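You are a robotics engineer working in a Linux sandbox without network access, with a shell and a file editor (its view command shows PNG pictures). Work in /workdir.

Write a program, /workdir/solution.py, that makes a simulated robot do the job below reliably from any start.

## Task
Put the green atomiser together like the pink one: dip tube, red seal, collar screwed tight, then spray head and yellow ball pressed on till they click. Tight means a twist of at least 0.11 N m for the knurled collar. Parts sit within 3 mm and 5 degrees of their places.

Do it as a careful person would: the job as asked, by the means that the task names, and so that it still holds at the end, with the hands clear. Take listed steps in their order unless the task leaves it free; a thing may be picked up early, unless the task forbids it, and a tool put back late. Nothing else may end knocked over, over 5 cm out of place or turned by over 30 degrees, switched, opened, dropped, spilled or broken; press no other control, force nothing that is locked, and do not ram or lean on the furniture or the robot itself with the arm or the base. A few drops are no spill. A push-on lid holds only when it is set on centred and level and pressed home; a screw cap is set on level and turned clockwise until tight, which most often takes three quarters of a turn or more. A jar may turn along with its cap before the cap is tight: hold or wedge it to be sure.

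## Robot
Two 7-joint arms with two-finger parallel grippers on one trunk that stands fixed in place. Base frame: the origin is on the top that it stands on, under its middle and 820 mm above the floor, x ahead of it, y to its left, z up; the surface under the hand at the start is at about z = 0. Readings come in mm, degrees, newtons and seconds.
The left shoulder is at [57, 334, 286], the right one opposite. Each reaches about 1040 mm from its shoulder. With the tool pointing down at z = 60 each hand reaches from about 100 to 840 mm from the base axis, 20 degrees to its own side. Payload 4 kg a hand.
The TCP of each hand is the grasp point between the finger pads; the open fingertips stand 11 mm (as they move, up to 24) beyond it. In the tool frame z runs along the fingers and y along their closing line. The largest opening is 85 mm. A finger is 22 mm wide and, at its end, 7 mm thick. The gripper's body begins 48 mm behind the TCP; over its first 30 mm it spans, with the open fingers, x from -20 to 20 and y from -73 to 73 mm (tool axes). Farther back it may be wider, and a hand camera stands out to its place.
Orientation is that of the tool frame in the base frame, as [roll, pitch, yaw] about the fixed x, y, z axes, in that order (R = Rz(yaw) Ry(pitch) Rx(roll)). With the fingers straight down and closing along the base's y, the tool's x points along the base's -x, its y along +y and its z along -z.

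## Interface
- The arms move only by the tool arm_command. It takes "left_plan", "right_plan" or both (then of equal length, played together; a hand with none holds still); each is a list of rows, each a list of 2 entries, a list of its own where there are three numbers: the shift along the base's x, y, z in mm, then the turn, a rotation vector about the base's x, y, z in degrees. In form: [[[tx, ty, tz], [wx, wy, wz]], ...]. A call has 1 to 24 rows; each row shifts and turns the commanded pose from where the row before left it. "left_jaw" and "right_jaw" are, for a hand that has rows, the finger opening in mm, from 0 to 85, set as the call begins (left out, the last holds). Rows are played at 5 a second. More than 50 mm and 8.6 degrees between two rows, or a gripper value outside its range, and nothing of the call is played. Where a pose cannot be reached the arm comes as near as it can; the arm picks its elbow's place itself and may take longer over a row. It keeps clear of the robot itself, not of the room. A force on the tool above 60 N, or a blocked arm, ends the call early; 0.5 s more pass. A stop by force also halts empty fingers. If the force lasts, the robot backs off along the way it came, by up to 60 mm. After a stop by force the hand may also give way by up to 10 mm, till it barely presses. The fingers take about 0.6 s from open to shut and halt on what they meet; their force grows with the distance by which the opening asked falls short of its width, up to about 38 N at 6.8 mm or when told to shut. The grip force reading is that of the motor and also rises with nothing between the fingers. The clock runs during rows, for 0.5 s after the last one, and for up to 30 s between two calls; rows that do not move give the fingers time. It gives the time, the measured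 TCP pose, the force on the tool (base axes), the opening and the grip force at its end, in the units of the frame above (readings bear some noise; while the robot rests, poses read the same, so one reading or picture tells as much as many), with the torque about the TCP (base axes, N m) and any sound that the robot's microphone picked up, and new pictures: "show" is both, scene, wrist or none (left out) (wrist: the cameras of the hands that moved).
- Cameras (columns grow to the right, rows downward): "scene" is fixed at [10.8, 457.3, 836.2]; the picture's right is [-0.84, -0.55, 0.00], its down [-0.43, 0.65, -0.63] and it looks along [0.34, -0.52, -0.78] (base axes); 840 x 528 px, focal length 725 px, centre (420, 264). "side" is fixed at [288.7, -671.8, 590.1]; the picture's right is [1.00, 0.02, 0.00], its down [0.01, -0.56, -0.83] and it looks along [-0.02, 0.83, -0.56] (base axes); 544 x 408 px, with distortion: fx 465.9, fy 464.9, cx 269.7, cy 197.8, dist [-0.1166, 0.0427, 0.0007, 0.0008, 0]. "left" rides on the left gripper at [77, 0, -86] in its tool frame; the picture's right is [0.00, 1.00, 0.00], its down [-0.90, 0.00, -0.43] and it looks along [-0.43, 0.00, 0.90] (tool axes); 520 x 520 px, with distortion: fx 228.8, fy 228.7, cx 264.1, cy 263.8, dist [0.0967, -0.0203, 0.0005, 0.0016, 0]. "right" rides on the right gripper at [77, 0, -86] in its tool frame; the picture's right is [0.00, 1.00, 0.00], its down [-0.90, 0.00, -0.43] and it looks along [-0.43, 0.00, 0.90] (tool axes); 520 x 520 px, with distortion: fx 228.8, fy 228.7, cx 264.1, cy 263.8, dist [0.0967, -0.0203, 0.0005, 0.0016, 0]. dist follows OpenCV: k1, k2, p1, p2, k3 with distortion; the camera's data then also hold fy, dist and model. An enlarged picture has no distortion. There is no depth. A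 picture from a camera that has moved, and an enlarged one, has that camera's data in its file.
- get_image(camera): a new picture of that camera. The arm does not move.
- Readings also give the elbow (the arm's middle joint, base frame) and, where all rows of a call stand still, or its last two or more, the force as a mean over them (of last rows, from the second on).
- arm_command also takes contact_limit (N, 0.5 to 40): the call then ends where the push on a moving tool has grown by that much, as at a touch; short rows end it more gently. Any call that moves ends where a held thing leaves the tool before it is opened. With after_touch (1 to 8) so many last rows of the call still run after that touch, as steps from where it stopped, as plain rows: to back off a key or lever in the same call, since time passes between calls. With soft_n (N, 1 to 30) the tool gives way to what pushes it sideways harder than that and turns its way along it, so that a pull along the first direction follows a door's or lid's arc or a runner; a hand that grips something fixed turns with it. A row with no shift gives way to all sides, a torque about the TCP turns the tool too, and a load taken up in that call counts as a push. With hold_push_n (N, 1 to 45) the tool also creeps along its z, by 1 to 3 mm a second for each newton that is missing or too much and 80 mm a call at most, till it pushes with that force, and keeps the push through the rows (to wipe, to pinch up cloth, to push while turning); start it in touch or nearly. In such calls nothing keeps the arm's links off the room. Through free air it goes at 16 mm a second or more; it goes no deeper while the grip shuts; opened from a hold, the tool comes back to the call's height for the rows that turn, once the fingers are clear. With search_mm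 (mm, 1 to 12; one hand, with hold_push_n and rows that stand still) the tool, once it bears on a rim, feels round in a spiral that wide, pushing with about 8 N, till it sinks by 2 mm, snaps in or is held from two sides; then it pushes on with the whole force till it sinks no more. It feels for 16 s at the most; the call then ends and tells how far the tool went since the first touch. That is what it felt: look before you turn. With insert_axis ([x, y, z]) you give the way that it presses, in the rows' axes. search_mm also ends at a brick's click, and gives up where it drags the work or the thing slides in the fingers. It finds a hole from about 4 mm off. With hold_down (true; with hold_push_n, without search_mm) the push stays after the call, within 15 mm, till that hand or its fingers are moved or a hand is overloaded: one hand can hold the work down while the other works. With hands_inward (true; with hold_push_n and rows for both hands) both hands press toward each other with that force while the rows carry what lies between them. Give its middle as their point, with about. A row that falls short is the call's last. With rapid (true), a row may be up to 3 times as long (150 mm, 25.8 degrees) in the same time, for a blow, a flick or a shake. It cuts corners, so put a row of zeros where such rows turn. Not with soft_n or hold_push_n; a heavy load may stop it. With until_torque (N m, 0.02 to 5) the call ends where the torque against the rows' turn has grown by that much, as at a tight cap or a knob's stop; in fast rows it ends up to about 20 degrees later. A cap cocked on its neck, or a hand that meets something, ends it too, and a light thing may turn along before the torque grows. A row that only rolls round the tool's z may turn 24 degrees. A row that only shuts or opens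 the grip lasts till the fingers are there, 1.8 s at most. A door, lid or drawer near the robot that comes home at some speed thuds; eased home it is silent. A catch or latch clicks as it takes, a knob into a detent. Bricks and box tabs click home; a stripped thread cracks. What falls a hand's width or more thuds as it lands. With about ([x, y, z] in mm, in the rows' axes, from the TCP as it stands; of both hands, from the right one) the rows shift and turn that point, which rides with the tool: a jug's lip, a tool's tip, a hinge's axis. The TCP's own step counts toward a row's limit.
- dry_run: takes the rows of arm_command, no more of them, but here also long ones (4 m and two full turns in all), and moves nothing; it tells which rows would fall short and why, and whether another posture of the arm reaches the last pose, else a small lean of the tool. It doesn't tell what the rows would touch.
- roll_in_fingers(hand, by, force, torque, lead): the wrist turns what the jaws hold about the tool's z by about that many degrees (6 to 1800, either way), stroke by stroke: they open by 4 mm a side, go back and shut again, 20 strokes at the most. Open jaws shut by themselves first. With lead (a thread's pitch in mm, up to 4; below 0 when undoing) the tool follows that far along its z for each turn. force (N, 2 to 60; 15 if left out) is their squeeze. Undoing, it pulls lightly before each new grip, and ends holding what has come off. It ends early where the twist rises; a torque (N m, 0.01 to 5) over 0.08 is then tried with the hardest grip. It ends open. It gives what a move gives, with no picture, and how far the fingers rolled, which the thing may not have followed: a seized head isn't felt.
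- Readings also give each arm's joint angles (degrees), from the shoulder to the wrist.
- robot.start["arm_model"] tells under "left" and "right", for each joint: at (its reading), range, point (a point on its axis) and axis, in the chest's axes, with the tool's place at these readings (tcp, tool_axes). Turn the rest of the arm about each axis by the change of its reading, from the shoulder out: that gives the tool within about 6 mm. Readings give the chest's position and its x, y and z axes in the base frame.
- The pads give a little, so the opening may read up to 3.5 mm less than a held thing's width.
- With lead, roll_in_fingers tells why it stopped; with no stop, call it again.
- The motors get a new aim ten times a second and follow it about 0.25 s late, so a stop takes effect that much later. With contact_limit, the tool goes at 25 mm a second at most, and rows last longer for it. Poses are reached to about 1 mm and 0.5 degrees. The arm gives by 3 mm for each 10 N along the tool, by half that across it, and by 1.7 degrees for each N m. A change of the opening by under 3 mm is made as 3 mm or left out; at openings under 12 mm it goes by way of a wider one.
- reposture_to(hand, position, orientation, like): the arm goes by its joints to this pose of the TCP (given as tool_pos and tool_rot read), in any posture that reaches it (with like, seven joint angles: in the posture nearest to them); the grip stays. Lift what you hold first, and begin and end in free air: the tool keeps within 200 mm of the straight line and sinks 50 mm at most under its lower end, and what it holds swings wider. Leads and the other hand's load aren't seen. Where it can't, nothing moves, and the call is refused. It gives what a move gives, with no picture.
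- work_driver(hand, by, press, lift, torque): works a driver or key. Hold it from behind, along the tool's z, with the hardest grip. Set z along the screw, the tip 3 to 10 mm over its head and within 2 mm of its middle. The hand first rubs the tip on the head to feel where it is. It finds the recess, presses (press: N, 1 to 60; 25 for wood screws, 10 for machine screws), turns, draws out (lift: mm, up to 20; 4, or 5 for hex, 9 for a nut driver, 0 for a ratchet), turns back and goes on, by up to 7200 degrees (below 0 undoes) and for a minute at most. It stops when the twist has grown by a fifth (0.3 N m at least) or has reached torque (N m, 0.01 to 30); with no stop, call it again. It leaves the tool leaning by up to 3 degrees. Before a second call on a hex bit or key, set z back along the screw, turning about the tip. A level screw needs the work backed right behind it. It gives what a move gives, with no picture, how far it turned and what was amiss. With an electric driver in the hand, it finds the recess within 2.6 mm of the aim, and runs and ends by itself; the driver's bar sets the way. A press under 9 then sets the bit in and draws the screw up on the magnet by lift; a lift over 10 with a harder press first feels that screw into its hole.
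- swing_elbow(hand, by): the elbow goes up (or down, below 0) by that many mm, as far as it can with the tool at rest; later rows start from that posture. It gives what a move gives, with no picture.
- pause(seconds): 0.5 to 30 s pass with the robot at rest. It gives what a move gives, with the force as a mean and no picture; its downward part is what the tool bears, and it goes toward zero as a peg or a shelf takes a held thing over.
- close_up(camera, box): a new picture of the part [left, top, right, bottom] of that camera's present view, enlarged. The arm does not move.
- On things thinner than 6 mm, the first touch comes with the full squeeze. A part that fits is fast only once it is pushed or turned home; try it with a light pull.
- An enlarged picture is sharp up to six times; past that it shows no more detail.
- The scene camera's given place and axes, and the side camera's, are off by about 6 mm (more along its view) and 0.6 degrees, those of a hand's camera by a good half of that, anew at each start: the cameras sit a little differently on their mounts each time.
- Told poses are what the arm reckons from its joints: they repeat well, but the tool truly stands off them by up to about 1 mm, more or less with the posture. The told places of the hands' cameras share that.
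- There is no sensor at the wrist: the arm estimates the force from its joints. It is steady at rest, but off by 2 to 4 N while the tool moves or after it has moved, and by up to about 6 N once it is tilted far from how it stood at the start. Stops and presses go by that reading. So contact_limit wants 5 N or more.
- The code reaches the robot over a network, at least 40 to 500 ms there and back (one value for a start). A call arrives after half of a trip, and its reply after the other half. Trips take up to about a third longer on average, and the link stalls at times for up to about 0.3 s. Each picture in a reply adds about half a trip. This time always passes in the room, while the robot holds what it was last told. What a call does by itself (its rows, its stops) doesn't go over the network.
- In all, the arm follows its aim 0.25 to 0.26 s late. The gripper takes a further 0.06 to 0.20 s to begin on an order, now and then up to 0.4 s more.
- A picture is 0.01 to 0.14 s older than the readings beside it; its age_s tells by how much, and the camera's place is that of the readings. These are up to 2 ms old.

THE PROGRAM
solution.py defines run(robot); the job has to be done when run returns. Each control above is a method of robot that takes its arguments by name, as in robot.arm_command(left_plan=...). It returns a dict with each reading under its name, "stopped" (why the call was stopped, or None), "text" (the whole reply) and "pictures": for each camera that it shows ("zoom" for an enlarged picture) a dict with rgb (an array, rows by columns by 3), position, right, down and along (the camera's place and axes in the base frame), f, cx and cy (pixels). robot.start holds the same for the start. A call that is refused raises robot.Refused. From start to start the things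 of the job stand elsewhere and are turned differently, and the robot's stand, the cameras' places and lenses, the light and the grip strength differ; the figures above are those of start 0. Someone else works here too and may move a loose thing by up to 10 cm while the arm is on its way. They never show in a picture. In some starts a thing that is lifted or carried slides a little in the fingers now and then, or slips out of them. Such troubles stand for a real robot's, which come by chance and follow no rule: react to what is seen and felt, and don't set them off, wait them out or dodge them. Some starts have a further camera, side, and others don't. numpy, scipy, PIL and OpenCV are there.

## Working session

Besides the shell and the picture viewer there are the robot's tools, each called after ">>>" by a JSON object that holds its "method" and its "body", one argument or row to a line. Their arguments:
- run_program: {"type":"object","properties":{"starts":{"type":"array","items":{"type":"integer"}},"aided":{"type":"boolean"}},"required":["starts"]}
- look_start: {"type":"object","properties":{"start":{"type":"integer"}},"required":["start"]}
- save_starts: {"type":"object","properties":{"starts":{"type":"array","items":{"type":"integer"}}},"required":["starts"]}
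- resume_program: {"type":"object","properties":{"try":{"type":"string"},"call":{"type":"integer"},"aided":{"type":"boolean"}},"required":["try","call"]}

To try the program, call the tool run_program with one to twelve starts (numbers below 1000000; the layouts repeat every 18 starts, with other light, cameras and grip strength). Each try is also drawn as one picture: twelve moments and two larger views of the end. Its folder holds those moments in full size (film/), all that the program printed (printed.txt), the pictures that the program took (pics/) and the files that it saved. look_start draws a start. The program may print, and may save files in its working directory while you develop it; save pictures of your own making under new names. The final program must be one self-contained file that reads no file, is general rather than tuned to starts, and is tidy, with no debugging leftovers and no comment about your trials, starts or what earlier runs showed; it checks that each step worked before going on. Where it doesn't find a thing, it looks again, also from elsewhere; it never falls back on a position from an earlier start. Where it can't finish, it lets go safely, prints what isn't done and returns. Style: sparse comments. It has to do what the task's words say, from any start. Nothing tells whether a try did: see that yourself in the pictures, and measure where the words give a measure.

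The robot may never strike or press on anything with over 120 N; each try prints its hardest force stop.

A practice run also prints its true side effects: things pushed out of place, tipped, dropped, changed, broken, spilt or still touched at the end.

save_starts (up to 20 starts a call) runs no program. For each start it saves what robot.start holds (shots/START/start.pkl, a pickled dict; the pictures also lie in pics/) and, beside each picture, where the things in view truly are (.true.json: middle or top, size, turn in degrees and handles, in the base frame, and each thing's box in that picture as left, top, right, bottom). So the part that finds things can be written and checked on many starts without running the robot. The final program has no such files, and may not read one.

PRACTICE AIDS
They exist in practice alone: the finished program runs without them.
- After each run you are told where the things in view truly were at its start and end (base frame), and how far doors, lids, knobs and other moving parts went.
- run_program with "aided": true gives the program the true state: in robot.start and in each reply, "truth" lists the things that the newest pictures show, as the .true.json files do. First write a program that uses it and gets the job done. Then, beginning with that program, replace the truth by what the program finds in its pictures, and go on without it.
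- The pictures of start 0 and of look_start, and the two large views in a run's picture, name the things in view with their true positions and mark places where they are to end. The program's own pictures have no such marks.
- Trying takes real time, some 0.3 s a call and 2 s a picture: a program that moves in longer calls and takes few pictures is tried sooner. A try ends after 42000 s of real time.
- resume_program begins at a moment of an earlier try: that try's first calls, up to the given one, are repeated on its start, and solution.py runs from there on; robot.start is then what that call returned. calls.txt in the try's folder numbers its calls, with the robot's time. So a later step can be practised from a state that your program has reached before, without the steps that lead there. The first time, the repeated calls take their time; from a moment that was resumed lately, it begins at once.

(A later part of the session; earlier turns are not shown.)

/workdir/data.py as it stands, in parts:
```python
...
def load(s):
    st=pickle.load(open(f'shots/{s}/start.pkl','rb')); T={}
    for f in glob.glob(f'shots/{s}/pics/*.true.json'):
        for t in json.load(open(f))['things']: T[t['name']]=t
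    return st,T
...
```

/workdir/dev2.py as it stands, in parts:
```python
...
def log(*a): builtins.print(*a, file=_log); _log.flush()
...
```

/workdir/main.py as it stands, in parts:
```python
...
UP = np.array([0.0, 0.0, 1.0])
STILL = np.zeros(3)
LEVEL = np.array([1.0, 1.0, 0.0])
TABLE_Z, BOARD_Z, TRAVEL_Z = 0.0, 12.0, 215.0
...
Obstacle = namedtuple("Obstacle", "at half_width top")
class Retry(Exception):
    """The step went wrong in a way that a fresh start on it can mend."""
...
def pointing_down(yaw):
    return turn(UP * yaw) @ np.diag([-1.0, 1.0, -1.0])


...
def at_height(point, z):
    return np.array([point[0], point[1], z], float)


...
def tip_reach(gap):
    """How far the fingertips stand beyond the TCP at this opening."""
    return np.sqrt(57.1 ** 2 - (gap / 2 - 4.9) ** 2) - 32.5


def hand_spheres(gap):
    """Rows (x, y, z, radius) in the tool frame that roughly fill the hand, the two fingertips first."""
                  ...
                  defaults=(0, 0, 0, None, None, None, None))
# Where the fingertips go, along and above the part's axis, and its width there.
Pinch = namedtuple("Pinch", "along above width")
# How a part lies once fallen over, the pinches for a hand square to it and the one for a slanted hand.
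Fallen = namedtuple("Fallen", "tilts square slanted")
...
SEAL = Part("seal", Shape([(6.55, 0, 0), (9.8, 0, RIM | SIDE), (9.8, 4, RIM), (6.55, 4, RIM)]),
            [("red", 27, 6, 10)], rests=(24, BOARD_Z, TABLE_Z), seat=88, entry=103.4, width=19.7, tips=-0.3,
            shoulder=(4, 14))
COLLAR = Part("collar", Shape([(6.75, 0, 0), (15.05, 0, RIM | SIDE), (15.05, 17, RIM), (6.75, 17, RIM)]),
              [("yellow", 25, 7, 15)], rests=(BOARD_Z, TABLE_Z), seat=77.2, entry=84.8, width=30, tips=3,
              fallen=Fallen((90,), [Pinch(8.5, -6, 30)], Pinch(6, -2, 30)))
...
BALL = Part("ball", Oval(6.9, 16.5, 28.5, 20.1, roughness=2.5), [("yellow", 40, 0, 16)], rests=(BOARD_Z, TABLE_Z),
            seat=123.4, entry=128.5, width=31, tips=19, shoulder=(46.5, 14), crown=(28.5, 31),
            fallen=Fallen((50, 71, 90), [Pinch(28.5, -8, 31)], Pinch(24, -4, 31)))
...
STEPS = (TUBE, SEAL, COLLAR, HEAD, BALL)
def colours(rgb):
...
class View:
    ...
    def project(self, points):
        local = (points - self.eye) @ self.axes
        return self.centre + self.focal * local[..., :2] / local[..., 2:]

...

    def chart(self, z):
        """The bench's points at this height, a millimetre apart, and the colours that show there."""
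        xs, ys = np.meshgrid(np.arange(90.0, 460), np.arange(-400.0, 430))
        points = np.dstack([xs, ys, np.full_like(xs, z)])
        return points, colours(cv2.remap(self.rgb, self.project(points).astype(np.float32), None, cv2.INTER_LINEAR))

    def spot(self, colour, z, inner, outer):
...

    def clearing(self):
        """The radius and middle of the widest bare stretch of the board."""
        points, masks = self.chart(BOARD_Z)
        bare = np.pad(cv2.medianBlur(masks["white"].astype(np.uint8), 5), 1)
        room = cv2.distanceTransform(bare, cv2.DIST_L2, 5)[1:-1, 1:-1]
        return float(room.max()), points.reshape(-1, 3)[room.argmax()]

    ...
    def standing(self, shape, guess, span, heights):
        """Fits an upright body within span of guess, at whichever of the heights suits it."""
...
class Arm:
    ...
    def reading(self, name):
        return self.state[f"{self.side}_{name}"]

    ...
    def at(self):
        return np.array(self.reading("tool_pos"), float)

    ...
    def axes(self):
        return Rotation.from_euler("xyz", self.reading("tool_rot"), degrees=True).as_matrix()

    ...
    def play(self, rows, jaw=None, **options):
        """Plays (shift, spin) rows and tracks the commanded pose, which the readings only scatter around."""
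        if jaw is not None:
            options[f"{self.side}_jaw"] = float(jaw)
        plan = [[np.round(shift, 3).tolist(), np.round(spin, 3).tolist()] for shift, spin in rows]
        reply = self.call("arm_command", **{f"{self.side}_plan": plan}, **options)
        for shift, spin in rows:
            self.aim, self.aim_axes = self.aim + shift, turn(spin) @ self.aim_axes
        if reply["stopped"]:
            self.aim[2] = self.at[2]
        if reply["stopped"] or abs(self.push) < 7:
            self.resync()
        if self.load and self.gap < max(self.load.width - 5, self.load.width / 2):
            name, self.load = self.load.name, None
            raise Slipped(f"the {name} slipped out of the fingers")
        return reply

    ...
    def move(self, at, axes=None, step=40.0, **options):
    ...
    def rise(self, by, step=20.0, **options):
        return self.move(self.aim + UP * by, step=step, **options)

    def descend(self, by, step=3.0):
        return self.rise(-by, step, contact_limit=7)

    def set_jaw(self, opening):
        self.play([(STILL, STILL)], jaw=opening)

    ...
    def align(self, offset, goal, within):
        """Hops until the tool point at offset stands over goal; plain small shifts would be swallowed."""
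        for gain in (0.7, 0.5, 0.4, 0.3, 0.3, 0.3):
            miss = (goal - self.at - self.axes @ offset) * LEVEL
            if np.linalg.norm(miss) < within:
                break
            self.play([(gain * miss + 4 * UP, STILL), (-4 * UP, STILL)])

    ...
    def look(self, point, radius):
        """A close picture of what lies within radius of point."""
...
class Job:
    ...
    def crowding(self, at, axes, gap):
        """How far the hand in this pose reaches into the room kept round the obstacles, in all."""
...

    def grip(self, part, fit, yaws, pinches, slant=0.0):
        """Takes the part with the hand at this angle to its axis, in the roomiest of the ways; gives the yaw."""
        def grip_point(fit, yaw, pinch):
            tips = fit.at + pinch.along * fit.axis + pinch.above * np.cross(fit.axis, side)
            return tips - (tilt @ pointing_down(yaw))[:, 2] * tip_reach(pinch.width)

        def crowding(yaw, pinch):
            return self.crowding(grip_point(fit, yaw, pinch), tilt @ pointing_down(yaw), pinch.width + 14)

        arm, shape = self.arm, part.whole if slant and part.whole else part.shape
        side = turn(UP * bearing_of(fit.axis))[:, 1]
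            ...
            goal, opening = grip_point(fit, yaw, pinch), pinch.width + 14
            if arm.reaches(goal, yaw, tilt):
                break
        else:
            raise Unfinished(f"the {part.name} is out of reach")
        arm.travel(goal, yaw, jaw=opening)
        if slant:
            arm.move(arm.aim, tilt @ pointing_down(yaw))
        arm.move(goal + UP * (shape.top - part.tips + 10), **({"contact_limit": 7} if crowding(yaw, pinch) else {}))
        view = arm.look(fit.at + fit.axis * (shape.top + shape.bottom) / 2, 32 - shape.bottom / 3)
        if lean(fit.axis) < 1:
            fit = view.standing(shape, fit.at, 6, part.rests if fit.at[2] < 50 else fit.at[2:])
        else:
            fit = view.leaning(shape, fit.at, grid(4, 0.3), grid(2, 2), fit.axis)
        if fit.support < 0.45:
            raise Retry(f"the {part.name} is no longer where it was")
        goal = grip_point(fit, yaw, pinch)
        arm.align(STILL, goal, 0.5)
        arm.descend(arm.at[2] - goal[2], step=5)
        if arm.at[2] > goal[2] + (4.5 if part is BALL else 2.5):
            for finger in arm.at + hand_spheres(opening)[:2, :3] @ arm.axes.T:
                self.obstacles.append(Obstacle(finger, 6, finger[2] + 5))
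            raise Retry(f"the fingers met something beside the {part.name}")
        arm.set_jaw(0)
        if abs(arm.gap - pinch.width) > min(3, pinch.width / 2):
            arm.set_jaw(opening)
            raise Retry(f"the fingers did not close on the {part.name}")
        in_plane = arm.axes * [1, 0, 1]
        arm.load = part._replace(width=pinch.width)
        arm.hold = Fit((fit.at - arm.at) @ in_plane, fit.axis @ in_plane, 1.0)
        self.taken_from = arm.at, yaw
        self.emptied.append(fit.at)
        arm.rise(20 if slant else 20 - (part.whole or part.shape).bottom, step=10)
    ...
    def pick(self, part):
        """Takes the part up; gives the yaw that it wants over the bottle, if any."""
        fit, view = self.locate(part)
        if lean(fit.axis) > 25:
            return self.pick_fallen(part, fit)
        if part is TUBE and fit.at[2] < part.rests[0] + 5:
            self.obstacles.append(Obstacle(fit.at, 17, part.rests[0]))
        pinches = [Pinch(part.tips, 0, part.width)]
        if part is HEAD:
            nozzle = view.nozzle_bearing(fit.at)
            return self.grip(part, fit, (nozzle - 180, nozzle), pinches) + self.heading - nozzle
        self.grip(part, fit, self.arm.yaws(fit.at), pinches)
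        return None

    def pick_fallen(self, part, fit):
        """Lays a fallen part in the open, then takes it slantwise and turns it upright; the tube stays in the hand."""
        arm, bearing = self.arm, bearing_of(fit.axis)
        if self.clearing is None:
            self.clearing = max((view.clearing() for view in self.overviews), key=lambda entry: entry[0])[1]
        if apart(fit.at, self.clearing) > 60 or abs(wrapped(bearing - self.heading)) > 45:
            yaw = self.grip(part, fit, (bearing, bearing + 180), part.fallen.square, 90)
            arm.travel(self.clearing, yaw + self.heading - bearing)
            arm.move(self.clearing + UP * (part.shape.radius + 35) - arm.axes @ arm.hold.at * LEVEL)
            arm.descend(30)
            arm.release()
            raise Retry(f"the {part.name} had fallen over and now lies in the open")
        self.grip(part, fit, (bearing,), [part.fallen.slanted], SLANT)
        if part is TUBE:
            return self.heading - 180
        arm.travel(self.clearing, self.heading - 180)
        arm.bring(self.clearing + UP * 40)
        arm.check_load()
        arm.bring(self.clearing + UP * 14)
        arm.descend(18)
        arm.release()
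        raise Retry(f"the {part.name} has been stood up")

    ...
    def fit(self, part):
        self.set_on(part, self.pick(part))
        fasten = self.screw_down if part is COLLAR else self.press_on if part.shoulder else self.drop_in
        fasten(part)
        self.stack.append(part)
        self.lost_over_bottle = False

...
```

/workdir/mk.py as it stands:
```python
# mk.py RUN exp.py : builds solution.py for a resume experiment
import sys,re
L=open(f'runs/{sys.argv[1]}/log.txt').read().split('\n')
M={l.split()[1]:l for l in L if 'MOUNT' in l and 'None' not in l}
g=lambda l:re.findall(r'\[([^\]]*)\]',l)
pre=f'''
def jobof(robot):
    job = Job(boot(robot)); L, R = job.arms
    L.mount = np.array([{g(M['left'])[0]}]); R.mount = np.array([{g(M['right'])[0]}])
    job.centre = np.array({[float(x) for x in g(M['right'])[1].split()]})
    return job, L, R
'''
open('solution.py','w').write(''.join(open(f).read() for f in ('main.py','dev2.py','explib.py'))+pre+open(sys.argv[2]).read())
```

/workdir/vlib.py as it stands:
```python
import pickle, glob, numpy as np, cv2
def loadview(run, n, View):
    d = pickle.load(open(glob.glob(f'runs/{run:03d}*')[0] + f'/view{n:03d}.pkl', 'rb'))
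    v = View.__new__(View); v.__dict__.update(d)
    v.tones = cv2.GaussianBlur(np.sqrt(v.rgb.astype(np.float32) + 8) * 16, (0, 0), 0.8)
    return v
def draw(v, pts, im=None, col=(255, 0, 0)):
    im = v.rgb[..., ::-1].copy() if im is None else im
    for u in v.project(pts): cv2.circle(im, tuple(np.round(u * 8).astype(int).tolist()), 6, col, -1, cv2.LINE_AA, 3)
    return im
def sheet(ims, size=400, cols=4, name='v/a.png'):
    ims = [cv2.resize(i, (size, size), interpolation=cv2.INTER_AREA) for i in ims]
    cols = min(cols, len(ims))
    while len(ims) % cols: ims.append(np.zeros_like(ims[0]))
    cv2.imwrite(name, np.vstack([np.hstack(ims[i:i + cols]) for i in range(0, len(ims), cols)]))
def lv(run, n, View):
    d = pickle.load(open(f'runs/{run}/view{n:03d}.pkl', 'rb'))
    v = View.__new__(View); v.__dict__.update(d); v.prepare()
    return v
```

```bash
cd /workdir && sed -E 's/  J \[.*//; s/^   T.*(k seal \[[^;]*).*/    \1/' runs/031_start61/log.txt | cut -c1-130; python3 - <<'E'
import cv2,glob
from vlib import sheet
sheet([cv2.imread(f) for f in sorted(glob.glob('runs/031_start61/fit*.jpg'))],330,3)
E
```

```text
#1 160s r  {'cl': 7} [324.1, 2.8, 36.5] y0 F [0, 0, -1] gap 33.6   
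#2 162s r  {'jaw': 18.5} [324.3, 3.0, 36.8] y0 F [0, 0, -1] gap 18.8   
    k seal [324, 2, 14] y-105 t0
  grip 18.5 1.1
#4 163s r   [324.3, 2.3, 44.9] y0 F [0, 1, -2] gap 18.8   
    k seal [324, 2, 22] y-105 t0
  grip up 1.6
#6 165s r  {'jaw': 15.5} [324.2, 2.3, 44.6] y0 F [0, 1, -2] gap 13.9   
    k seal [324, 2, 14] y-105 t0
  grip 15.5 0.0
#8 167s r  {'jaw': 12.5} [324.2, 2.3, 44.6] y0 F [-1, 1, -2] gap 13.9   
    k seal [324, 2, 14] y-105 t0
  grip 12.5 0.1
#10 168s r  {'jaw': 0.0} [324.2, 2.3, 44.6] y0 F [-1, 1, -2] gap 0.0   
    k seal [324, 2, 14] y-105 t0
  grip 0 36.3
#12 170s r  {'jaw': 17.0} [324.2, 2.3, 44.6] y0 F [-1, 1, -2] gap 16.8   
    k seal [324, 2, 14] y-105 t0
  grip 17 0.1
```

View /workdir/v/a.png

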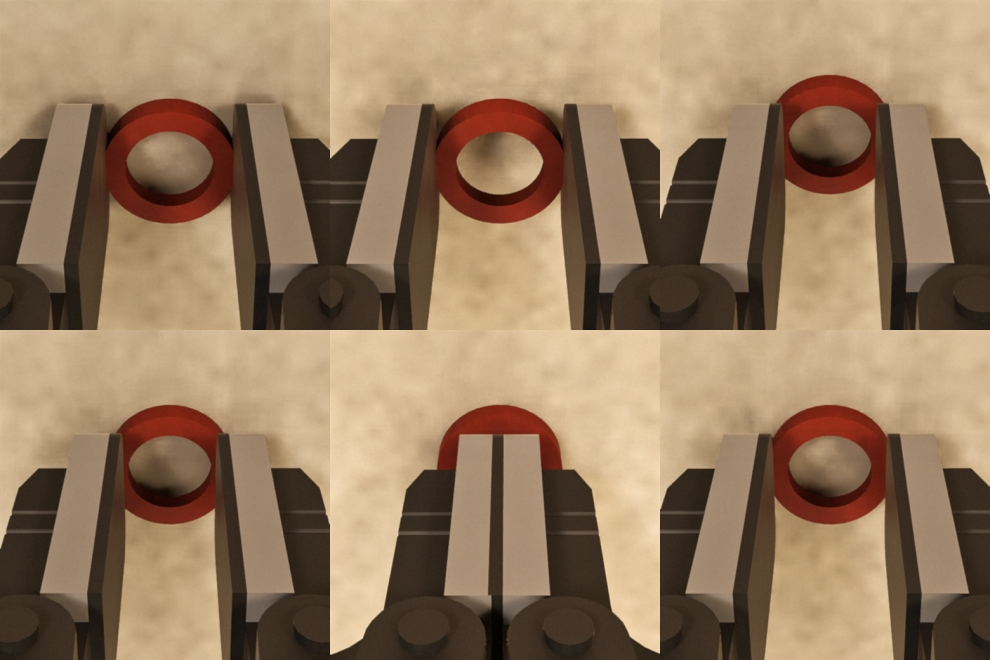

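```bash
cd /workdir && python3 - <<'E'
s=open('main.py').read()
def rep(a,b,n=1):
    global s
    assert s.count(a)==n,(a,s.count(a))
    s=s.replace(a,b)
rep('''# Where the fingertips go, along and above the part's axis, and its width there.
Pinch = namedtuple("Pinch", "along above width")
''','''# Where the fingertips go, along and above the part's axis, its width there and how far the jaws shut.
Pinch = namedtuple("Pinch", "along above width jaw", defaults=(0,))
''')
rep('''            shoulder=(4, 14))
''','''            shoulder=(4, 14))
LOOSE_SEAL = Pinch(0.5, 0, SEAL.width, jaw=SEAL.width - 2)  # off its peg the ring squashes
''')
rep('''    def chart(self, z):
        """The bench's points at this height, a millimetre apart, and the colours that show there."""
        xs, ys = np.meshgrid(np.arange(90.0, 460), np.arange(-400.0, 430))
        points = np.dstack([xs, ys, np.full_like(xs, z)])
        return points, colours(cv2.remap(self.rgb, self.project(points).astype(np.float32), None, cv2.INTER_LINEAR))
''','''    def colours_at(self, points):
        return colours(cv2.remap(self.rgb, self.project(points).astype(np.float32), None, cv2.INTER_LINEAR))

    def chart(self, z):
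        """The bench's points at this height, a millimetre apart, and the colours that show there."""
        xs, ys = np.meshgrid(np.arange(90.0, 460), np.arange(-400.0, 430))
        points = np.dstack([xs, ys, np.full_like(xs, z)])
        return points, self.colours_at(points)
''')
rep('''    def clearing(self):
''','''    def clutter(self, at, axes, gap):
        """How much of the board under the fingertips of a hand in this pose is not bare."""
        soles = [[(x, side * (gap / 2 + y), tip_reach(gap)) for x in range(-13, 14, 2) for y in range(-3, 11, 2)]
                 for side in (1, -1)]
        return 1 - self.colours_at((at + np.array(soles) @ axes.T) * LEVEL + UP * BOARD_Z)["white"].mean()

    def clearing(self):
''')
rep('''    def grip(self, part, fit, yaws, pinches, slant=0.0):''','''    def grip(self, part, fit, view, yaws, pinches, slant=0.0):''')
rep('''            return self.crowding(grip_point(fit, yaw, pinch), tilt @ pointing_down(yaw), pinch.width + 14)

''','''            hand = grip_point(fit, yaw, pinch), tilt @ pointing_down(yaw), pinch.width + 14
            return self.crowding(*hand) + (12 * view.clutter(*hand) if fit.at[2] < 50 else 0)

        def lower(z, step, slack):
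            arm.descend(arm.at[2] - z, step)
            if arm.at[2] > z + slack:
                for finger in arm.at + hand_spheres(opening)[:2, :3] @ arm.axes.T:
                    self.obstacles.append(Obstacle(finger, 6, finger[2] + 5))
                raise Retry(f"the fingers met something beside the {part.name}")

''')
rep('''        arm.move(goal + UP * (shape.top - part.tips + 10), **({"contact_limit": 7} if crowding(yaw, pinch) else {}))
''','''        lower(goal[2] + shape.top - part.tips + 10, 30, 4.5)
''')
rep('''        arm.descend(arm.at[2] - goal[2], step=5)
        if arm.at[2] > goal[2] + (4.5 if part is BALL else 2.5):
            for finger in arm.at + hand_spheres(opening)[:2, :3] @ arm.axes.T:
                self.obstacles.append(Obstacle(finger, 6, finger[2] + 5))
            raise Retry(f"the fingers met something beside the {part.name}")
        arm.set_jaw(0)
''','''        lower(goal[2], 5, 4.5 if part is BALL else 2.5)
        arm.set_jaw(pinch.jaw)
''')
rep('''            return self.pick_fallen(part, fit)''','''            return self.pick_fallen(part, fit, view)''')
rep('''        pinches = [Pinch(part.tips, 0, part.width)]
''','''        loose = part is SEAL and abs(fit.at[2] - part.rests[0]) > 2
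        pinches = [LOOSE_SEAL if loose else Pinch(part.tips, 0, part.width)]
''')
rep('''self.grip(part, fit, (nozzle''','''self.grip(part, fit, view, (nozzle''')
rep('''self.grip(part, fit, self.arm.yaws''','''self.grip(part, fit, view, self.arm.yaws''')
rep('''self.grip(part, fit, (bearing''','''self.grip(part, fit, view, (bearing''',2)
rep('''def pick_fallen(self, part, fit):''','''def pick_fallen(self, part, fit, view):''')
rep('''        if self.load and self.gap < max(self.load.width - 5, self.load.width / 2):''',
'''        left = "left the tool" in (reply["stopped"] or "")
        if self.load and (left or self.gap < max(self.load.width - 5, self.load.width / 2)):''')
open('main.py','w').write(s)
E
cat > how1.py <<'E'
DROPS = STEPS
def HOW(rng): return rng.uniform(0.0, 1.0), None, 3
E
cat drop.py | head -20; awk 'length>120' main.py; cat main.py dev2.py drop.py how1.py > solution.py
```

```text
_dropped = set()
_set_on = Job.set_on
def set_on(self, part, yaw):
    if part.name not in _dropped and part in DROPS:
        _dropped.add(part.name)
        rng = np.random.default_rng(int(abs(self.centre[0] * 1000)) + len(_dropped))
        arm = self.arm
        f, z, sd = HOW(rng)
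        arm.travel(self.taken_from[0] * (1 - f) + self.centre * f + rng.normal(0, sd, 3), arm.yaw) if f else None
        if z: arm.move(at_height(arm.aim + rng.normal(0, sd, 3), arm.aim[2] + z if not f else z))
        log('>>> DROP', part.name, round(f, 2), arm.at)
        arm.load = None
        arm.play([(STILL, STILL)] * 5, jaw=part.width + 20)
        raise Slipped('test drop')
    return _set_on(self, part, yaw)
Job.set_on = set_on
```

>>> {"method": "run_program", "body": {
  "starts": [0,1,2,3,4,5],
  "aided": true
}}

```text
start 0: the program ran to its end; ended at 753 s after 520 calls; force stops 0; side effects: none; picture: runs/032_start0/film.png
truly, at the start (base frame, mm): dip tube middle [385.0, 125.0, 56.0], turned -98.0 degrees; neck seal middle [370.0, 203.0, 26.0], turned -98.0 degrees; knurled collar middle [282.0, 189.0, 21.0], turned -98.0 degrees; spray head middle [279.0, -168.0, 26.0], turned -98.0 degrees; squeeze ball middle [226.0, -235.0, 36.0], turned -98.0 degrees; roller heater lid middle [574.0, 302.0, 102.0], turned to -0.0 degrees (shut 0.0, open 95.0); nail lamp button middle [530.0, -186.0, 109.0], slid to -0.0 (shut 0.0, open 3.0); toothbrush charger plug middle [632.0, -275.0, 260.0], turned -98.0 degrees; nail lamp plug middle [658.0, -77.0, 260.0], turned -98.0 degrees; roller heater plug middle [714.0, 349.0, 260.0], turned -98.0 degrees; wax warmer plug middle [684.0, 121.0, 260.0], turned -98.0 degrees; ring box middle [562.0, -287.0, 497.0], turned -96.0 degrees; roller heater switch middle [495.0, 237.0, 28.0], turned to -0.0 degrees (shut 0.0, open 50.0); hair dryer switch middle [410.0, 372.0, 48.0], turned to -0.0 degrees (shut 0.0, open 50.0); finished pink atomiser middle [330.0, -246.0, 92.0], turned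 -98.0 degrees; nail lamp middle [517.0, -129.0, 53.0], turned -98.0 degrees
truly, at the end (base frame, mm): dip tube middle [301.0, -86.0, 72.0], turned -11.0 degrees; neck seal middle [365.0, 158.0, 14.0], turned -116.0 degrees; knurled collar middle [283.0, 190.0, 21.0], turned -98.0 degrees; spray head middle [280.0, -168.0, 26.0], turned -98.0 degrees; squeeze ball middle [226.0, -235.0, 36.0], turned -98.0 degrees; lavender oil bottle pump middle [317.0, -602.0, 157.0], slid to -0.0 (shut 0.0, open 14.0); oil diffuser lid middle [459.0, -606.0, 108.0], turned to -0.0 degrees (shut 0.0, open 100.0); lavender oil bottle middle [323.0, -603.0, 67.0], turned -98.0 degrees; diffuser button middle [388.0, -596.0, 21.0], slid to -0.0 (shut 0.0, open 3.0); hot roller middle [425.0, 428.0, 30.0], turned 82.0 degrees; oil diffuser middle [456.0, -605.0, 45.0], turned -98.0 degrees; curling wand switch middle [229.0, -404.0, 44.0], turned to -0.0 degrees (shut 0.0, open 50.0); curling wand middle [221.0, -504.0, 18.0], turned -98.0 degrees; hair dryer switch middle [410.0, 372.0, 48.0], turned to -0.0 degrees (shut 0.0, open 50.0); rechargeable cell middle [333.0, -419.0, 8.0], turned -78.0 degrees; sprung minus contact middle [455.0, -444.0, 24.0], slid to -0.0 (shut 0.0, open 4.0)
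truly, parts that move: roller heater lid turns from 0 (shut) to 95 (open) degrees: -0 at the start, -0 to -0 on the way, -0 at the end; nail lamp button slides from 0 (shut) to 3 (open) mm: -0 at the start, -0 to -0 on the way, -0 at the end; roller heater switch turns from 0 (shut) to 50 (open) degrees: -0 at the start, -0 to -0 on the way, -0 at the end; hair dryer switch turns from 0 (shut) to 50 (open) degrees: -0 at the start, -0 to -0 on the way, -0 at the end; ring box lid turns from 0 (shut) to 115 (open) degrees: -0 at the start, -0 to -0 on the way, -0 at the end; cleaner start button slides from 0 (shut) to 3 (open) mm: -0 at the start, -0 to -0 on the way, -0 at the end; ultrasonic cleaner lid turns from 0 (shut) to 100 (open) degrees: -0 at the start, -0 to -0 on the way, -0 at the end; lavender oil bottle pump slides from 0 (shut) to 14 (open) mm: -0 at the start, -0 to -0 on the way, -0 at the end
Starting over: test drop.
Starting over: the dip tube had fallen over and now lies in the open.
Starting over: test drop.
Starting over: the seal is not on the bottle.
Starting over: the seal is not on the bottle.
Starting over: the seal is not on the bottle.
Starting over: the seal is not on the bottle.
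Starting over: the seal is not on the bottle.
Starting over: the seal is not on the bottle.
Starting over: the seal is not on the bottle.
Starting over: the seal is not on the bottle.
Starting over: the seal is not on the bottle.
Starting over: the seal is not on the bottle.
Starting over: the seal is not on the bottle.
Stopped: too many tries. Not done: seal, collar, spray head, ball.

start 1: the program ran to its end; ended at 663 s after 413 calls; force stops 0; side effects: none; picture: runs/032_start1/film.png
truly, at the start (base frame, mm): dip tube middle [349.0, 221.0, 56.0], turned -84.0 degrees; neck seal middle [316.0, 293.0, 26.0], turned -84.0 degrees; knurled collar middle [234.0, 259.0, 21.0], turned -84.0 degrees; spray head middle [317.0, -89.0, 26.0], turned -84.0 degrees; squeeze ball middle [282.0, -167.0, 36.0], turned -84.0 degrees; roller heater lid middle [490.0, 438.0, 102.0], turned to -0.0 degrees (shut 0.0, open 95.0); wax warmer plug middle [641.0, 289.0, 260.0], turned -84.0 degrees; roller heater plug middle [615.0, 518.0, 260.0], turned -84.0 degrees; roller heater switch middle [429.0, 356.0, 28.0], turned to -0.0 degrees (shut 0.0, open 50.0); wax heat dial middle [419.0, 204.0, 40.0], turned to 0.0 degrees (shut 0.0, open 140.0); hair dryer switch middle [314.0, 467.0, 48.0], turned to -0.0 degrees (shut 0.0, open 50.0); roller heater middle [491.0, 438.0, 35.0], turned -84.0 degrees; wax warmer cord middle [626.0, 298.0, 83.0]; make-up lamp switch middle [673.0, 1.0, 375.0], turned to 50.0 degrees (shut 0.0, open 50.0); wax warmer middle [506.0, 214.0, 38.0], turned -84.0 degrees; hair dryer middle [301.0, 432.0, 36.0], turned -84.0 degrees
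truly, at the end (base frame, mm): dip tube middle [319.0, -4.0, 72.0], turned -64.0 degrees; neck seal middle [319.0, -3.0, 101.0], turned -50.0 degrees; knurled collar middle [234.0, 258.0, 21.0], turned -84.0 degrees; spray head middle [317.0, -89.0, 26.0], turned -84.0 degrees; squeeze ball middle [282.0, -167.0, 36.0], turned -84.0 degrees; lavender oil bottle pump middle [459.0, -501.0, 157.0], slid to -0.0 (shut 0.0, open 14.0); hair dryer switch middle [314.0, 467.0, 48.0], turned to -0.0 degrees (shut 0.0, open 50.0); hot roller middle [315.0, 524.0, 30.0], turned 96.0 degrees; ultrasonic cleaner lid middle [445.0, 680.0, 99.0], turned to -0.0 degrees (shut 0.0, open 100.0); lavender oil bottle middle [465.0, -500.0, 67.0], turned -84.0 degrees; roller heater lid middle [490.0, 438.0, 102.0], turned to -0.0 degrees (shut 0.0, open 95.0); hair dryer middle [301.0, 432.0, 36.0], turned -84.0 degrees; cleaner start button middle [379.0, 622.0, 25.0], slid to -0.0 (shut 0.0, open 3.0); roller heater plug middle [615.0, 518.0, 260.0], turned -84.0 degrees; curling wand middle [341.0, -429.0, 18.0], turned -84.0 degrees; hair dryer cord middle [522.0, 589.0, 56.0]
truly, parts that move: roller heater lid turns from 0 (shut) to 95 (open) degrees: -0 at the start, -0 to -0 on the way, -0 at the end; roller heater switch turns from 0 (shut) to 50 (open) degrees: -0 at the start, -0 to -0 on the way, -0 at the end; wax heat dial turns from 0 (shut) to 140 (open) degrees: 0 at the start, 0 to 0 on the way, 0 at the end; hair dryer switch turns from 0 (shut) to 50 (open) degrees: -0 at the start, -0 to -0 on the way, -0 at the end; make-up lamp switch turns from 0 (shut) to 50 (open) degrees: 50 at the start, 50 to 50 on the way, 50 at the end; nail lamp button slides from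 0 (shut) to 3 (open) mm: -0 at the start, -0 to -0 on the way, -0 at the end; ultrasonic cleaner lid turns from 0 (shut) to 100 (open) degrees: -0 at the start, -0 to -0 on the way, -0 at the end; cleaner start button slides from 0 (shut) to 3 (open) mm: -0 at the start, -0 to -0 on the way, -0 at the end
Starting over: test drop.
Starting over: test drop.
Starting over: the fingers did not close on the seal.
Starting over: the fingers did not close on the seal.
Starting over: the seal is not on the bottle.
Starting over: the seal is not on the bottle.
Starting over: the seal is not on the bottle.
Starting over: the seal is not on the bottle.
Starting over: the seal is not on the bottle.
Starting over: the seal is not on the bottle.
Starting over: the seal is not on the bottle.
Starting over: the seal slipped out of the fingers.
Stopped: the seal was not found. Not done: seal, collar, spray head, ball.

start 2: the program ran to its end; ended at 1011 s after 486 calls; force stops 0; side effects: none; picture: runs/032_start2/film.png
truly, at the start (base frame, mm): dip tube middle [310.0, 241.0, 56.0], turned -77.0 degrees; neck seal middle [269.0, 309.0, 26.0], turned -77.0 degrees; knurled collar middle [192.0, 266.0, 21.0], turned -77.0 degrees; spray head middle [313.0, -71.0, 26.0], turned -77.0 degrees; squeeze ball middle [286.0, -152.0, 36.0], turned -77.0 degrees; roller heater plug middle [542.0, 565.0, 260.0], turned -77.0 degrees; wax warmer plug middle [593.0, 341.0, 260.0], turned -77.0 degrees; hair dryer plug middle [524.0, 643.0, 260.0], turned -77.0 degrees; roller heater lid middle [426.0, 473.0, 102.0], turned to -0.0 degrees (shut 0.0, open 95.0); make-up lamp switch middle [657.0, 58.0, 375.0], turned to 50.0 degrees (shut 0.0, open 50.0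); nail lamp button middle [554.0, -1.0, 109.0], slid to -0.0 (shut 0.0, open 3.0); wax warmer cord middle [576.0, 349.0, 83.0]; roller heater cord middle [525.0, 571.0, 82.0]; green atomiser bottle middle [305.0, 15.0, 49.0], turned -77.0 degrees; nail lamp plug middle [637.0, 146.0, 260.0], turned -77.0 degrees; ring box middle [619.0, -85.0, 497.0], turned -76.0 degrees
truly, at the end (base frame, mm): dip tube middle [306.0, 14.0, 72.0], turned 113.0 degrees; neck seal middle [306.0, 13.0, 90.0], turned 149.0 degrees; knurled collar middle [301.0, 16.0, 104.0], turned -97.0 degrees; spray head middle [313.0, -71.0, 26.0], turned -77.0 degrees; squeeze ball middle [286.0, -152.0, 36.0], turned -77.0 degrees; roller heater lid middle [426.0, 473.0, 102.0], turned to -0.0 degrees (shut 0.0, open 95.0); roller heater plug middle [542.0, 565.0, 260.0], turned -77.0 degrees; lavender oil bottle pump middle [499.0, -464.0, 157.0], slid to -0.0 (shut 0.0, open 14.0); hair dryer plug middle [524.0, 643.0, 260.0], turned -77.0 degrees; ultrasonic cleaner lid middle [354.0, 708.0, 99.0], turned to -0.0 degrees (shut 0.0, open 100.0); hair dryer switch middle [248.0, 482.0, 48.0], turned to -0.0 degrees (shut 0.0, open 50.0); hot roller middle [243.0, 539.0, 30.0], turned 103.0 degrees; hair dryer cord middle [441.0, 626.0, 56.0]; cleaner start button middle [295.0, 643.0, 25.0], slid to -0.0 (shut 0.0, open 3.0); roller heater cord middle [525.0, 571.0, 82.0]; roller heater middle [427.0, 473.0, 35.0], turned -77.0 degrees
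truly, parts that move: roller heater lid turns from 0 (shut) to 95 (open) degrees: -0 at the start, -0 to -0 on the way, -0 at the end; make-up lamp switch turns from 0 (shut) to 50 (open) degrees: 50 at the start, 50 to 50 on the way, 50 at the end; nail lamp button slides from 0 (shut) to 3 (open) mm: -0 at the start, -0 to -0 on the way, -0 at the end; hair dryer switch turns from 0 (shut) to 50 (open) degrees: -0 at the start, -0 to -0 on the way, -0 at the end; ultrasonic cleaner lid turns from 0 (shut) to 100 (open) degrees: -0 at the start, -0 to -0 on the way, -0 at the end; cleaner start button slides from 0 (shut) to 3 (open) mm: -0 at the start, -0 to -0 on the way, -0 at the end; lavender oil bottle pump slides from 0 (shut) to 14 (open) mm: -0 at the start, -0 to -0 on the way, -0 at the end; wax heat dial turns from 0 (shut) to 140 (open) degrees: 0 at the start, 0 to 0 on the way, 0 at the end
Starting over: test drop.
Starting over: test drop.
Starting over: the seal is not on the bottle.
Starting over: test drop.
Starting over: the collar is no longer where it was.
Starting over: the collar is no longer where it was.
Starting over: the collar is no longer where it was.
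Starting over: the collar is no longer where it was.
Starting over: the collar is no longer where it was.
Starting over: the collar is no longer where it was.
Starting over: the collar is no longer where it was.
Starting over: the collar is no longer where it was.
Stopped: the collar was not found. Not done: collar, spray head, ball.

start 3: the program ran to its end; ended at 634 s after 440 calls; force stops 0; side effects: none; picture: runs/032_start3/film.png
truly, at the start (base frame, mm): dip tube middle [351.0, 189.0, 56.0], turned -84.0 degrees; neck seal middle [318.0, 261.0, 26.0], turned -84.0 degrees; knurled collar middle [236.0, 227.0, 21.0], turned -84.0 degrees; spray head middle [320.0, -121.0, 26.0], turned -84.0 degrees; squeeze ball middle [284.0, -199.0, 36.0], turned -84.0 degrees; wax warmer plug middle [643.0, 258.0, 260.0], turned -84.0 degrees; roller heater lid middle [492.0, 407.0, 102.0], turned to -0.0 degrees (shut 0.0, open 95.0); wax warmer cord middle [628.0, 267.0, 83.0]; roller heater plug middle [617.0, 486.0, 260.0], turned -84.0 degrees; wax heat dial middle [421.0, 172.0, 40.0], turned to 0.0 degrees (shut 0.0, open 140.0); wax warmer middle [508.0, 182.0, 38.0], turned -84.0 degrees; roller heater switch middle [431.0, 324.0, 28.0], turned to -0.0 degrees (shut 0.0, open 50.0); nail lamp plug middle [665.0, 59.0, 260.0], turned -84.0 degrees; finished pink atomiser middle [388.0, -184.0, 92.0], turned -84.0 degrees; roller heater middle [492.0, 407.0, 35.0], turned -84.0 degrees; ring box middle [623.0, -168.0, 497.0], turned -82.0 degrees
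truly, at the end (base frame, mm): dip tube middle [321.0, -36.0, 72.0], turned 156.0 degrees; neck seal middle [319.0, 93.0, 14.0], turned -66.0 degrees; knurled collar middle [236.0, 227.0, 21.0], turned -84.0 degrees; spray head middle [320.0, -121.0, 26.0], turned -84.0 degrees; squeeze ball middle [284.0, -199.0, 36.0], turned -84.0 degrees; lavender oil bottle pump middle [462.0, -533.0, 157.0], slid to -0.0 (shut 0.0, open 14.0); ultrasonic cleaner lid middle [446.0, 648.0, 99.0], turned to -0.0 degrees (shut 0.0, open 100.0); hot roller middle [316.0, 493.0, 30.0], turned 96.0 degrees; hair dryer switch middle [316.0, 435.0, 48.0], turned to -0.0 degrees (shut 0.0, open 50.0); lavender oil bottle middle [468.0, -532.0, 67.0], turned -84.0 degrees; cleaner start button middle [380.0, 590.0, 25.0], slid to -0.0 (shut 0.0, open 3.0); roller heater lid middle [492.0, 407.0, 102.0], turned to -0.0 degrees (shut 0.0, open 95.0); hair dryer middle [302.0, 400.0, 36.0], turned -84.0 degrees; hair dryer plug middle [608.0, 566.0, 260.0], turned -84.0 degrees; curling wand middle [344.0, -460.0, 18.0], turned -83.0 degrees; ultrasonic cleaner middle [441.0, 648.0, 48.0], turned -84.0 degrees
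truly, parts that move: roller heater lid turns from 0 (shut) to 95 (open) degrees: -0 at the start, -0 to -0 on the way, -0 at the end; wax heat dial turns from 0 (shut) to 140 (open) degrees: 0 at the start, 0 to 0 on the way, 0 at the end; roller heater switch turns from 0 (shut) to 50 (open) degrees: -0 at the start, -0 to -0 on the way, -0 at the end; hair dryer switch turns from 0 (shut) to 50 (open) degrees: -0 at the start, -0 to -0 on the way, -0 at the end; nail lamp button slides from 0 (shut) to 3 (open) mm: -0 at the start, -0 to -0 on the way, -0 at the end; ring box lid turns from 0 (shut) to 115 (open) degrees: -0 at the start, -0 to -0 on the way, -0 at the end; ultrasonic cleaner lid turns from 0 (shut) to 100 (open) degrees: -0 at the start, -0 to -0 on the way, -0 at the end; cleaner start button slides from 0 (shut) to 3 (open) mm: -0 at the start, -0 to -0 on the way, -0 at the end
Starting over: test drop.
Starting over: test drop.
Starting over: the seal is not on the bottle.
Starting over: the seal is not on the bottle.
Starting over: the seal is not on the bottle.
Starting over: the seal is not on the bottle.
Starting over: the seal is not on the bottle.
Starting over: the seal is not on the bottle.
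Starting over: the seal is not on the bottle.
Starting over: the seal is not on the bottle.
Starting over: the seal is not on the bottle.
Starting over: the seal is not on the bottle.
Starting over: the seal is not on the bottle.
Stopped: too many tries. Not done: seal, collar, spray head, ball.

start 4: the program ran to its end; ended at 585 s after 426 calls; force stops 0; side effects: none; picture: runs/032_start4/film.png
truly, at the start (base frame, mm): dip tube middle [325.0, 194.0, 56.0], turned -83.0 degrees; neck seal middle [291.0, 266.0, 26.0], turned -83.0 degrees; knurled collar middle [209.0, 230.0, 21.0], turned -83.0 degrees; spray head middle [297.0, -116.0, 26.0], turned -83.0 degrees; squeeze ball middle [263.0, -195.0, 36.0], turned -83.0 degrees; toothbrush charger plug middle [666.0, -130.0, 260.0], turned -83.0 degrees; nail lamp button middle [545.0, -70.0, 109.0], slid to -0.0 (shut 0.0, open 3.0); nail lamp plug middle [641.0, 68.0, 260.0], turned -83.0 degrees; nail lamp middle [518.0, -18.0, 53.0], turned -83.0 degrees; finished pink atomiser middle [367.0, -178.0, 92.0], turned -83.0 degrees; toothbrush charger cord middle [649.0, -119.0, 85.0]; battery charger plug middle [685.0, -284.0, 260.0], turned -83.0 degrees; wax warmer plug middle [616.0, 266.0, 260.0], turned -83.0 degrees; green atomiser bottle middle [298.0, -31.0, 49.0], turned -83.0 degrees; curling wand cord middle [561.0, -241.0, 49.0]; nail lamp cord middle [626.0, 74.0, 81.0]
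truly, at the end (base frame, mm): dip tube middle [297.0, -31.0, 72.0], turned 100.0 degrees; neck seal middle [291.0, 144.0, 14.0], turned -65.0 degrees; knurled collar middle [209.0, 230.0, 21.0], turned -83.0 degrees; spray head middle [297.0, -116.0, 26.0], turned -83.0 degrees; squeeze ball middle [263.0, -195.0, 36.0], turned -83.0 degrees; lavender oil bottle pump middle [445.0, -526.0, 157.0], slid to -0.0 (shut 0.0, open 14.0); ultrasonic cleaner lid middle [414.0, 654.0, 99.0], turned to -0.0 degrees (shut 0.0, open 100.0); lavender oil bottle middle [451.0, -525.0, 67.0], turned -83.0 degrees; hot roller middle [287.0, 497.0, 30.0], turned 97.0 degrees; hair dryer switch middle [287.0, 440.0, 48.0], turned to -0.0 degrees (shut 0.0, open 50.0); roller heater lid middle [463.0, 413.0, 102.0], turned to -0.0 degrees (shut 0.0, open 95.0); cleaner start button middle [349.0, 596.0, 25.0], slid to -0.0 (shut 0.0, open 3.0); hair dryer cord middle [493.0, 565.0, 56.0]; ultrasonic cleaner middle [410.0, 654.0, 48.0], turned -83.0 degrees; curling wand middle [326.0, -455.0, 18.0], turned -83.0 degrees; hair dryer middle [274.0, 405.0, 36.0], turned -83.0 degrees
truly, parts that move: nail lamp button slides from 0 (shut) to 3 (open) mm: -0 at the start, -0 to -0 on the way, -0 at the end; ultrasonic cleaner lid turns from 0 (shut) to 100 (open) degrees: -0 at the start, -0 to -0 on the way, -0 at the end; hair dryer switch turns from 0 (shut) to 50 (open) degrees: -0 at the start, -0 to -0 on the way, -0 at the end; roller heater lid turns from 0 (shut) to 95 (open) degrees: -0 at the start, -0 to -0 on the way, -0 at the end; cleaner start button slides from 0 (shut) to 3 (open) mm: -0 at the start, -0 to -0 on the way, -0 at the end; lavender oil bottle pump slides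 from 0 (shut) to 14 (open) mm: -0 at the start, -0 to -0 on the way, -0 at the end; wax heat dial turns from 0 (shut) to 140 (open) degrees: 0 at the start, 0 to 0 on the way, 0 at the end; curling wand switch turns from 0 (shut) to 50 (open) degrees: -0 at the start, -0 to -0 on the way, -0 at the end
Starting over: test drop.
Starting over: test drop.
Starting over: the seal is not on the bottle.
Starting over: the seal is not on the bottle.
Starting over: the seal is not on the bottle.
Starting over: the seal is not on the bottle.
Starting over: the seal is not on the bottle.
Starting over: the seal is not on the bottle.
Starting over: the seal is not on the bottle.
Starting over: the seal is not on the bottle.
Starting over: the seal is not on the bottle.
Starting over: the seal is not on the bottle.
Starting over: the seal is not on the bottle.
Stopped: too many tries. Not done: seal, collar, spray head, ball.

start 5: the program ran to its end; ended at 694 s after 402 calls; force stops 0; side effects: none; picture: runs/032_start5/film.png
truly, at the start (base frame, mm): dip tube middle [297.0, 178.0, 56.0], turned -92.0 degrees; neck seal middle [275.0, 254.0, 26.0], turned -92.0 degrees; knurled collar middle [189.0, 232.0, 21.0], turned -92.0 degrees; spray head middle [219.0, -124.0, 26.0], turned -92.0 degrees; squeeze ball middle [172.0, -196.0, 36.0], turned -92.0 degrees; wax warmer plug middle [596.0, 201.0, 260.0], turned -92.0 degrees; roller heater plug middle [605.0, 431.0, 260.0], turned -92.0 degrees; roller heater lid middle [469.0, 371.0, 102.0], turned to -0.0 degrees (shut 0.0, open 95.0); nail lamp button middle [471.0, -119.0, 109.0], slid to -0.0 (shut 0.0, open 3.0); ring box middle [512.0, -217.0, 497.0], turned -91.0 degrees; toothbrush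 charger plug middle [580.0, -198.0, 260.0], turned -92.0 degrees; nail lamp plug middle [588.0, 1.0, 260.0], turned -92.0 degrees; ring box lid middle [511.0, -217.0, 519.0], turned to -0.0 degrees (shut 0.0, open 115.0); wax warmer cord middle [582.0, 213.0, 83.0]; roller heater switch middle [397.0, 299.0, 28.0], turned to -0.0 degrees (shut 0.0, open 50.0); roller heater middle [470.0, 371.0, 35.0], turned -92.0 degrees
truly, at the end (base frame, mm): dip tube middle [233.0, -41.0, 72.0], turned -83.0 degrees; neck seal middle [193.0, 38.0, 14.0], turned -55.0 degrees; knurled collar middle [189.0, 232.0, 21.0], turned -92.0 degrees; spray head middle [219.0, -124.0, 26.0], turned -92.0 degrees; squeeze ball middle [172.0, -196.0, 36.0], turned -92.0 degrees; lavender oil bottle pump middle [297.0, -553.0, 157.0], slid to -0.0 (shut 0.0, open 14.0); oil diffuser lid middle [438.0, -543.0, 108.0], turned to -0.0 degrees (shut 0.0, open 100.0); lavender oil bottle middle [303.0, -553.0, 67.0], turned -92.0 degrees; ultrasonic cleaner lid middle [461.0, 617.0, 99.0], turned to -0.0 degrees (shut 0.0, open 100.0); hot roller middle [309.0, 483.0, 30.0], turned 88.0 degrees; diffuser button middle [367.0, -540.0, 21.0], slid to -0.0 (shut 0.0, open 3.0); cleaner start button middle [387.0, 570.0, 25.0], slid to -0.0 (shut 0.0, open 3.0); hair dryer switch middle [300.0, 426.0, 48.0], turned to -0.0 degrees (shut 0.0, open 50.0); oil diffuser middle [436.0, -543.0, 45.0], turned -92.0 degrees; roller heater lid middle [469.0, 371.0, 102.0], turned to -0.0 degrees (shut 0.0, open 95.0); ultrasonic cleaner middle [456.0, 617.0, 48.0], turned -92.0 degrees
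truly, parts that move: roller heater lid turns from 0 (shut) to 95 (open) degrees: -0 at the start, -0 to -0 on the way, -0 at the end; nail lamp button slides from 0 (shut) to 3 (open) mm: -0 at the start, -0 to -0 on the way, -0 at the end; ring box lid turns from 0 (shut) to 115 (open) degrees: -0 at the start, -0 to -0 on the way, -0 at the end; roller heater switch turns from 0 (shut) to 50 (open) degrees: -0 at the start, -0 to -0 on the way, -0 at the end; hair dryer switch turns from 0 (shut) to 50 (open) degrees: -0 at the start, -0 to -0 on the way, -0 at the end; ultrasonic cleaner lid turns from 0 (shut) to 100 (open) degrees: -0 at the start, -0 to -0 on the way, -0 at the end; cleaner start button slides from 0 (shut) to 3 (open) mm: -0 at the start, -0 to -0 on the way, -0 at the end; wax heat dial turns from 0 (shut) to 140 (open) degrees: 0 at the start, 0 to 0 on the way, 0 at the end
Starting over: test drop.
Starting over: test drop.
Starting over: the seal is not on the bottle.
Starting over: the seal is not on the bottle.
Starting over: the seal is not on the bottle.
Starting over: the seal is not on the bottle.
Starting over: the seal is not on the bottle.
Starting over: the seal is not on the bottle.
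Starting over: the seal is not on the bottle.
Starting over: the seal is not on the bottle.
Starting over: the seal is not on the bottle.
Starting over: the seal is not on the bottle.
Starting over: the seal is not on the bottle.
Stopped: too many tries. Not done: seal, collar, spray head, ball.
```

```bash
cd /workdir && cat > ex.sh <<'E'
#!/bin/bash
# ex.sh RUN PATTERN THING N : log from pattern on
awk "/$2/{f=1} f" runs/$1/log.txt | sed -E "s/  J \[.*//; s/^   T.*($3 \[[^;]*).*/    \1/; s/\['stops so far.*//" | grep -vE "spot|zs15|^   T" | cut -c1-${5:-125} | head -$4
E
chmod +x ex.sh; ./ex.sh 032_start4 "DROP seal" "k seal" 44 | tail -30; grep -h "grip" runs/031_start61/log.txt | head -3; for s in 0 1 2 3 5; do grep -E "'jaw': 17.7" runs/032_start$s/log.txt | sed -E 's/.*(\[[0-9. ,-]*\] y.*gap [0-9.]*).*/\1/' | head -4 | tr '\n' ';' | cut -c1-250; echo; done
```

```text
    k seal [290, 146, 14] y-65 t0
   fit v31 seal [289.34 145.6   12.  ] tool [ 0.72 -1.04 39.1 ] lean [0. 0.] sup 0.99 zs0
#119 191s r   [290.0, 146.4, 50.9] y-0 F [-1, 0, -2] gap 33.6   
#120 192s r   [289.7, 145.8, 51.1] y-0 F [-1, 1, -2] gap 33.6   
#121 193s r  {'cl': 7} [289.5, 145.8, 36.6] y-0 F [1, -1, -2] gap 33.6   
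#122 194s r  {'jaw': 17.7} [289.5, 145.9, 36.9] y-0 F [1, -1, -1] gap 18.4   
#123 195s r   [289.7, 145.6, 56.8] y-0 F [1, -2, -4] gap 17.6   
== set_on seal None
#124 197s r   [289.6, 145.7, 214.3] y-0 F [0, 0, -1] gap 17.6   
#125 200s r   [299.7, -29.2, 214.7] y-0 F [1, 0, -3] gap 17.6   
    k seal [290, 146, 14] y-65 t0
   fit v32 dip tube [297.34 -30.59  86.  ] tool [  2.58  -1.85 128.69] lean [-0. -0.] sup 0.69 zs0
#127 201s r   [298.7, -29.2, 151.1] y-0 F [0, 1, -3] gap 17.6   
    k seal [290, 146, 14] y-65 t0
   fit v33 seal [312.23 -28.46 126.87] tool [-13.48   0.7   24.26] lean [ 0.2 -0. ] sup 0.08 HELD
#129 202s r   [299.3, -28.9, 143.1] y-0 F [1, 0, -2] gap 17.6   
#130 203s r   [297.8, -30.6, 143.4] y-0 F [2, 1, -2] gap 17.6   
#131 206s r  {'cl': 7} [297.5, -30.3, 111.7] y-0 F [0, -1, 1] gap 17.6   
== press_on seal
#132 206s r   [297.5, -30.3, 111.7] y-0 F [0, 0, 1] gap 17.6   
#133 207s r  {'jaw': 33.7} [298.0, -30.5, 110.7] y-0 F [0, 0, -2] gap 33.6   
#134 209s r   [297.8, -30.4, 147.5] y-0 F [0, 0, -3] gap 33.6   
    k seal [290, 146, 14] y-65 t0
   fit v34 seal [296.56 -30.55  86.5 ] tool [ 1.35 -0.36 60.99] lean [-0.4  0.3] sup 0.39 zs2.5
   RED 0.00
>>> Starting over: the seal is not on the bottle.
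== pick seal
#136 210s r   [297.4, -30.7, 214.6] y-0 F [1, 0, -2] gap 33.6   
#137 212s r  {'jaw': 85.0} [330.7, 150.7, 268.6] y-0 F [-1, -2, -1] gap 85.2   
    k seal [290, 146, 14] y-65 t0
  grip 18.5 1.1
  grip up 1.6
  grip 15.5 0.0
[362.6, 159.0, 36.8] y-30 F [-1, 0, 0] gap 17.7;[362.8, 158.4, 36.9] y-30 F [-2, 0, 1] gap 18.1;[363.7, 159.9, 39.2] y-30 F [-2, 1, -1] gap 17.7;[365.1, 159.5, 36.9] y-39 F [1, 1, -1] gap 18.4;

[323.0, 82.9, 37.2] y-30 F [-1, 0, 1] gap 16.0;[323.6, 82.8, 39.2] y-30 F [0, 0, 3] gap 15.6;[323.3, 83.6, 36.7] y-30 F [1, 1, 1] gap 18.3;[323.7, 83.0, 37.5] y-30 F [0, 0, 1] gap 17.9;

[300.7, 83.8, 37.0] y-220 F [0, 0, 1] gap 17.9;[300.1, 84.1, 36.3] y-220 F [-1, 0, 2] gap 18.2;

[320.4, 85.8, 37.0] y-0 F [1, 3, 0] gap 18.7;[320.5, 86.3, 38.7] y0 F [0, 2, 4] gap 17.9;[320.1, 86.4, 37.6] y-0 F [0, 1, 2] gap 17.9;[320.3, 87.1, 37.3] y-0 F [0, 2, 2] gap 18.5;

[193.4, 41.9, 37.2] y0 F [1, 0, 1] gap 18.1;[193.3, 41.9, 37.1] y-10 F [2, 0, 0] gap 18.3;[193.4, 41.4, 36.7] y-10 F [1, 0, 1] gap 17.6;[193.5, 40.8, 36.8] y-10 F [0, 0, 0] gap 18.1;
```

```bash
cd /workdir && cat > exp41.py <<'E'

def run(robot):
    job, L, R = jobof(robot); arm = R
    def snap(tag):
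        v = arm.look(arm.at + arm.axes @ [0, 0, 22], 25); log('  grip', tag, arm.reading('grip_force'))
    home = arm.aim.copy()
    arm.move(home + [0, 45, 0])
    for jaw in (33.7, 19.7):
        arm.set_jaw(jaw)
        arm.move(at_height(arm.aim, 39))
        for _ in range(7): arm.rise(-1.5)
        arm.move(at_height(arm.aim, 45))
    arm.set_jaw(28)
    for z, jaw in ((33.5, 0), (31.5, 0), (33.5, 17)):
        arm.move(home, jaw=28)
        v = arm.look(at_height(home, 14), 32); fit = v.standing(SEAL.shape, at_height(home, 12), 8, (12,))
        arm.align(STILL, fit.at, 0.4)
        arm.move(at_height(arm.aim, 40)); arm.move(at_height(arm.aim, z), step=3)
        arm.set_jaw(jaw); snap(jaw)
        arm.move(at_height(arm.aim, 41), step=4); snap('up')
        arm.move(at_height(arm.aim, 37), step=4)
        arm.set_jaw(28)
E
python3 mk.py 030_start61 exp41.py
```

```text
(no output)
```

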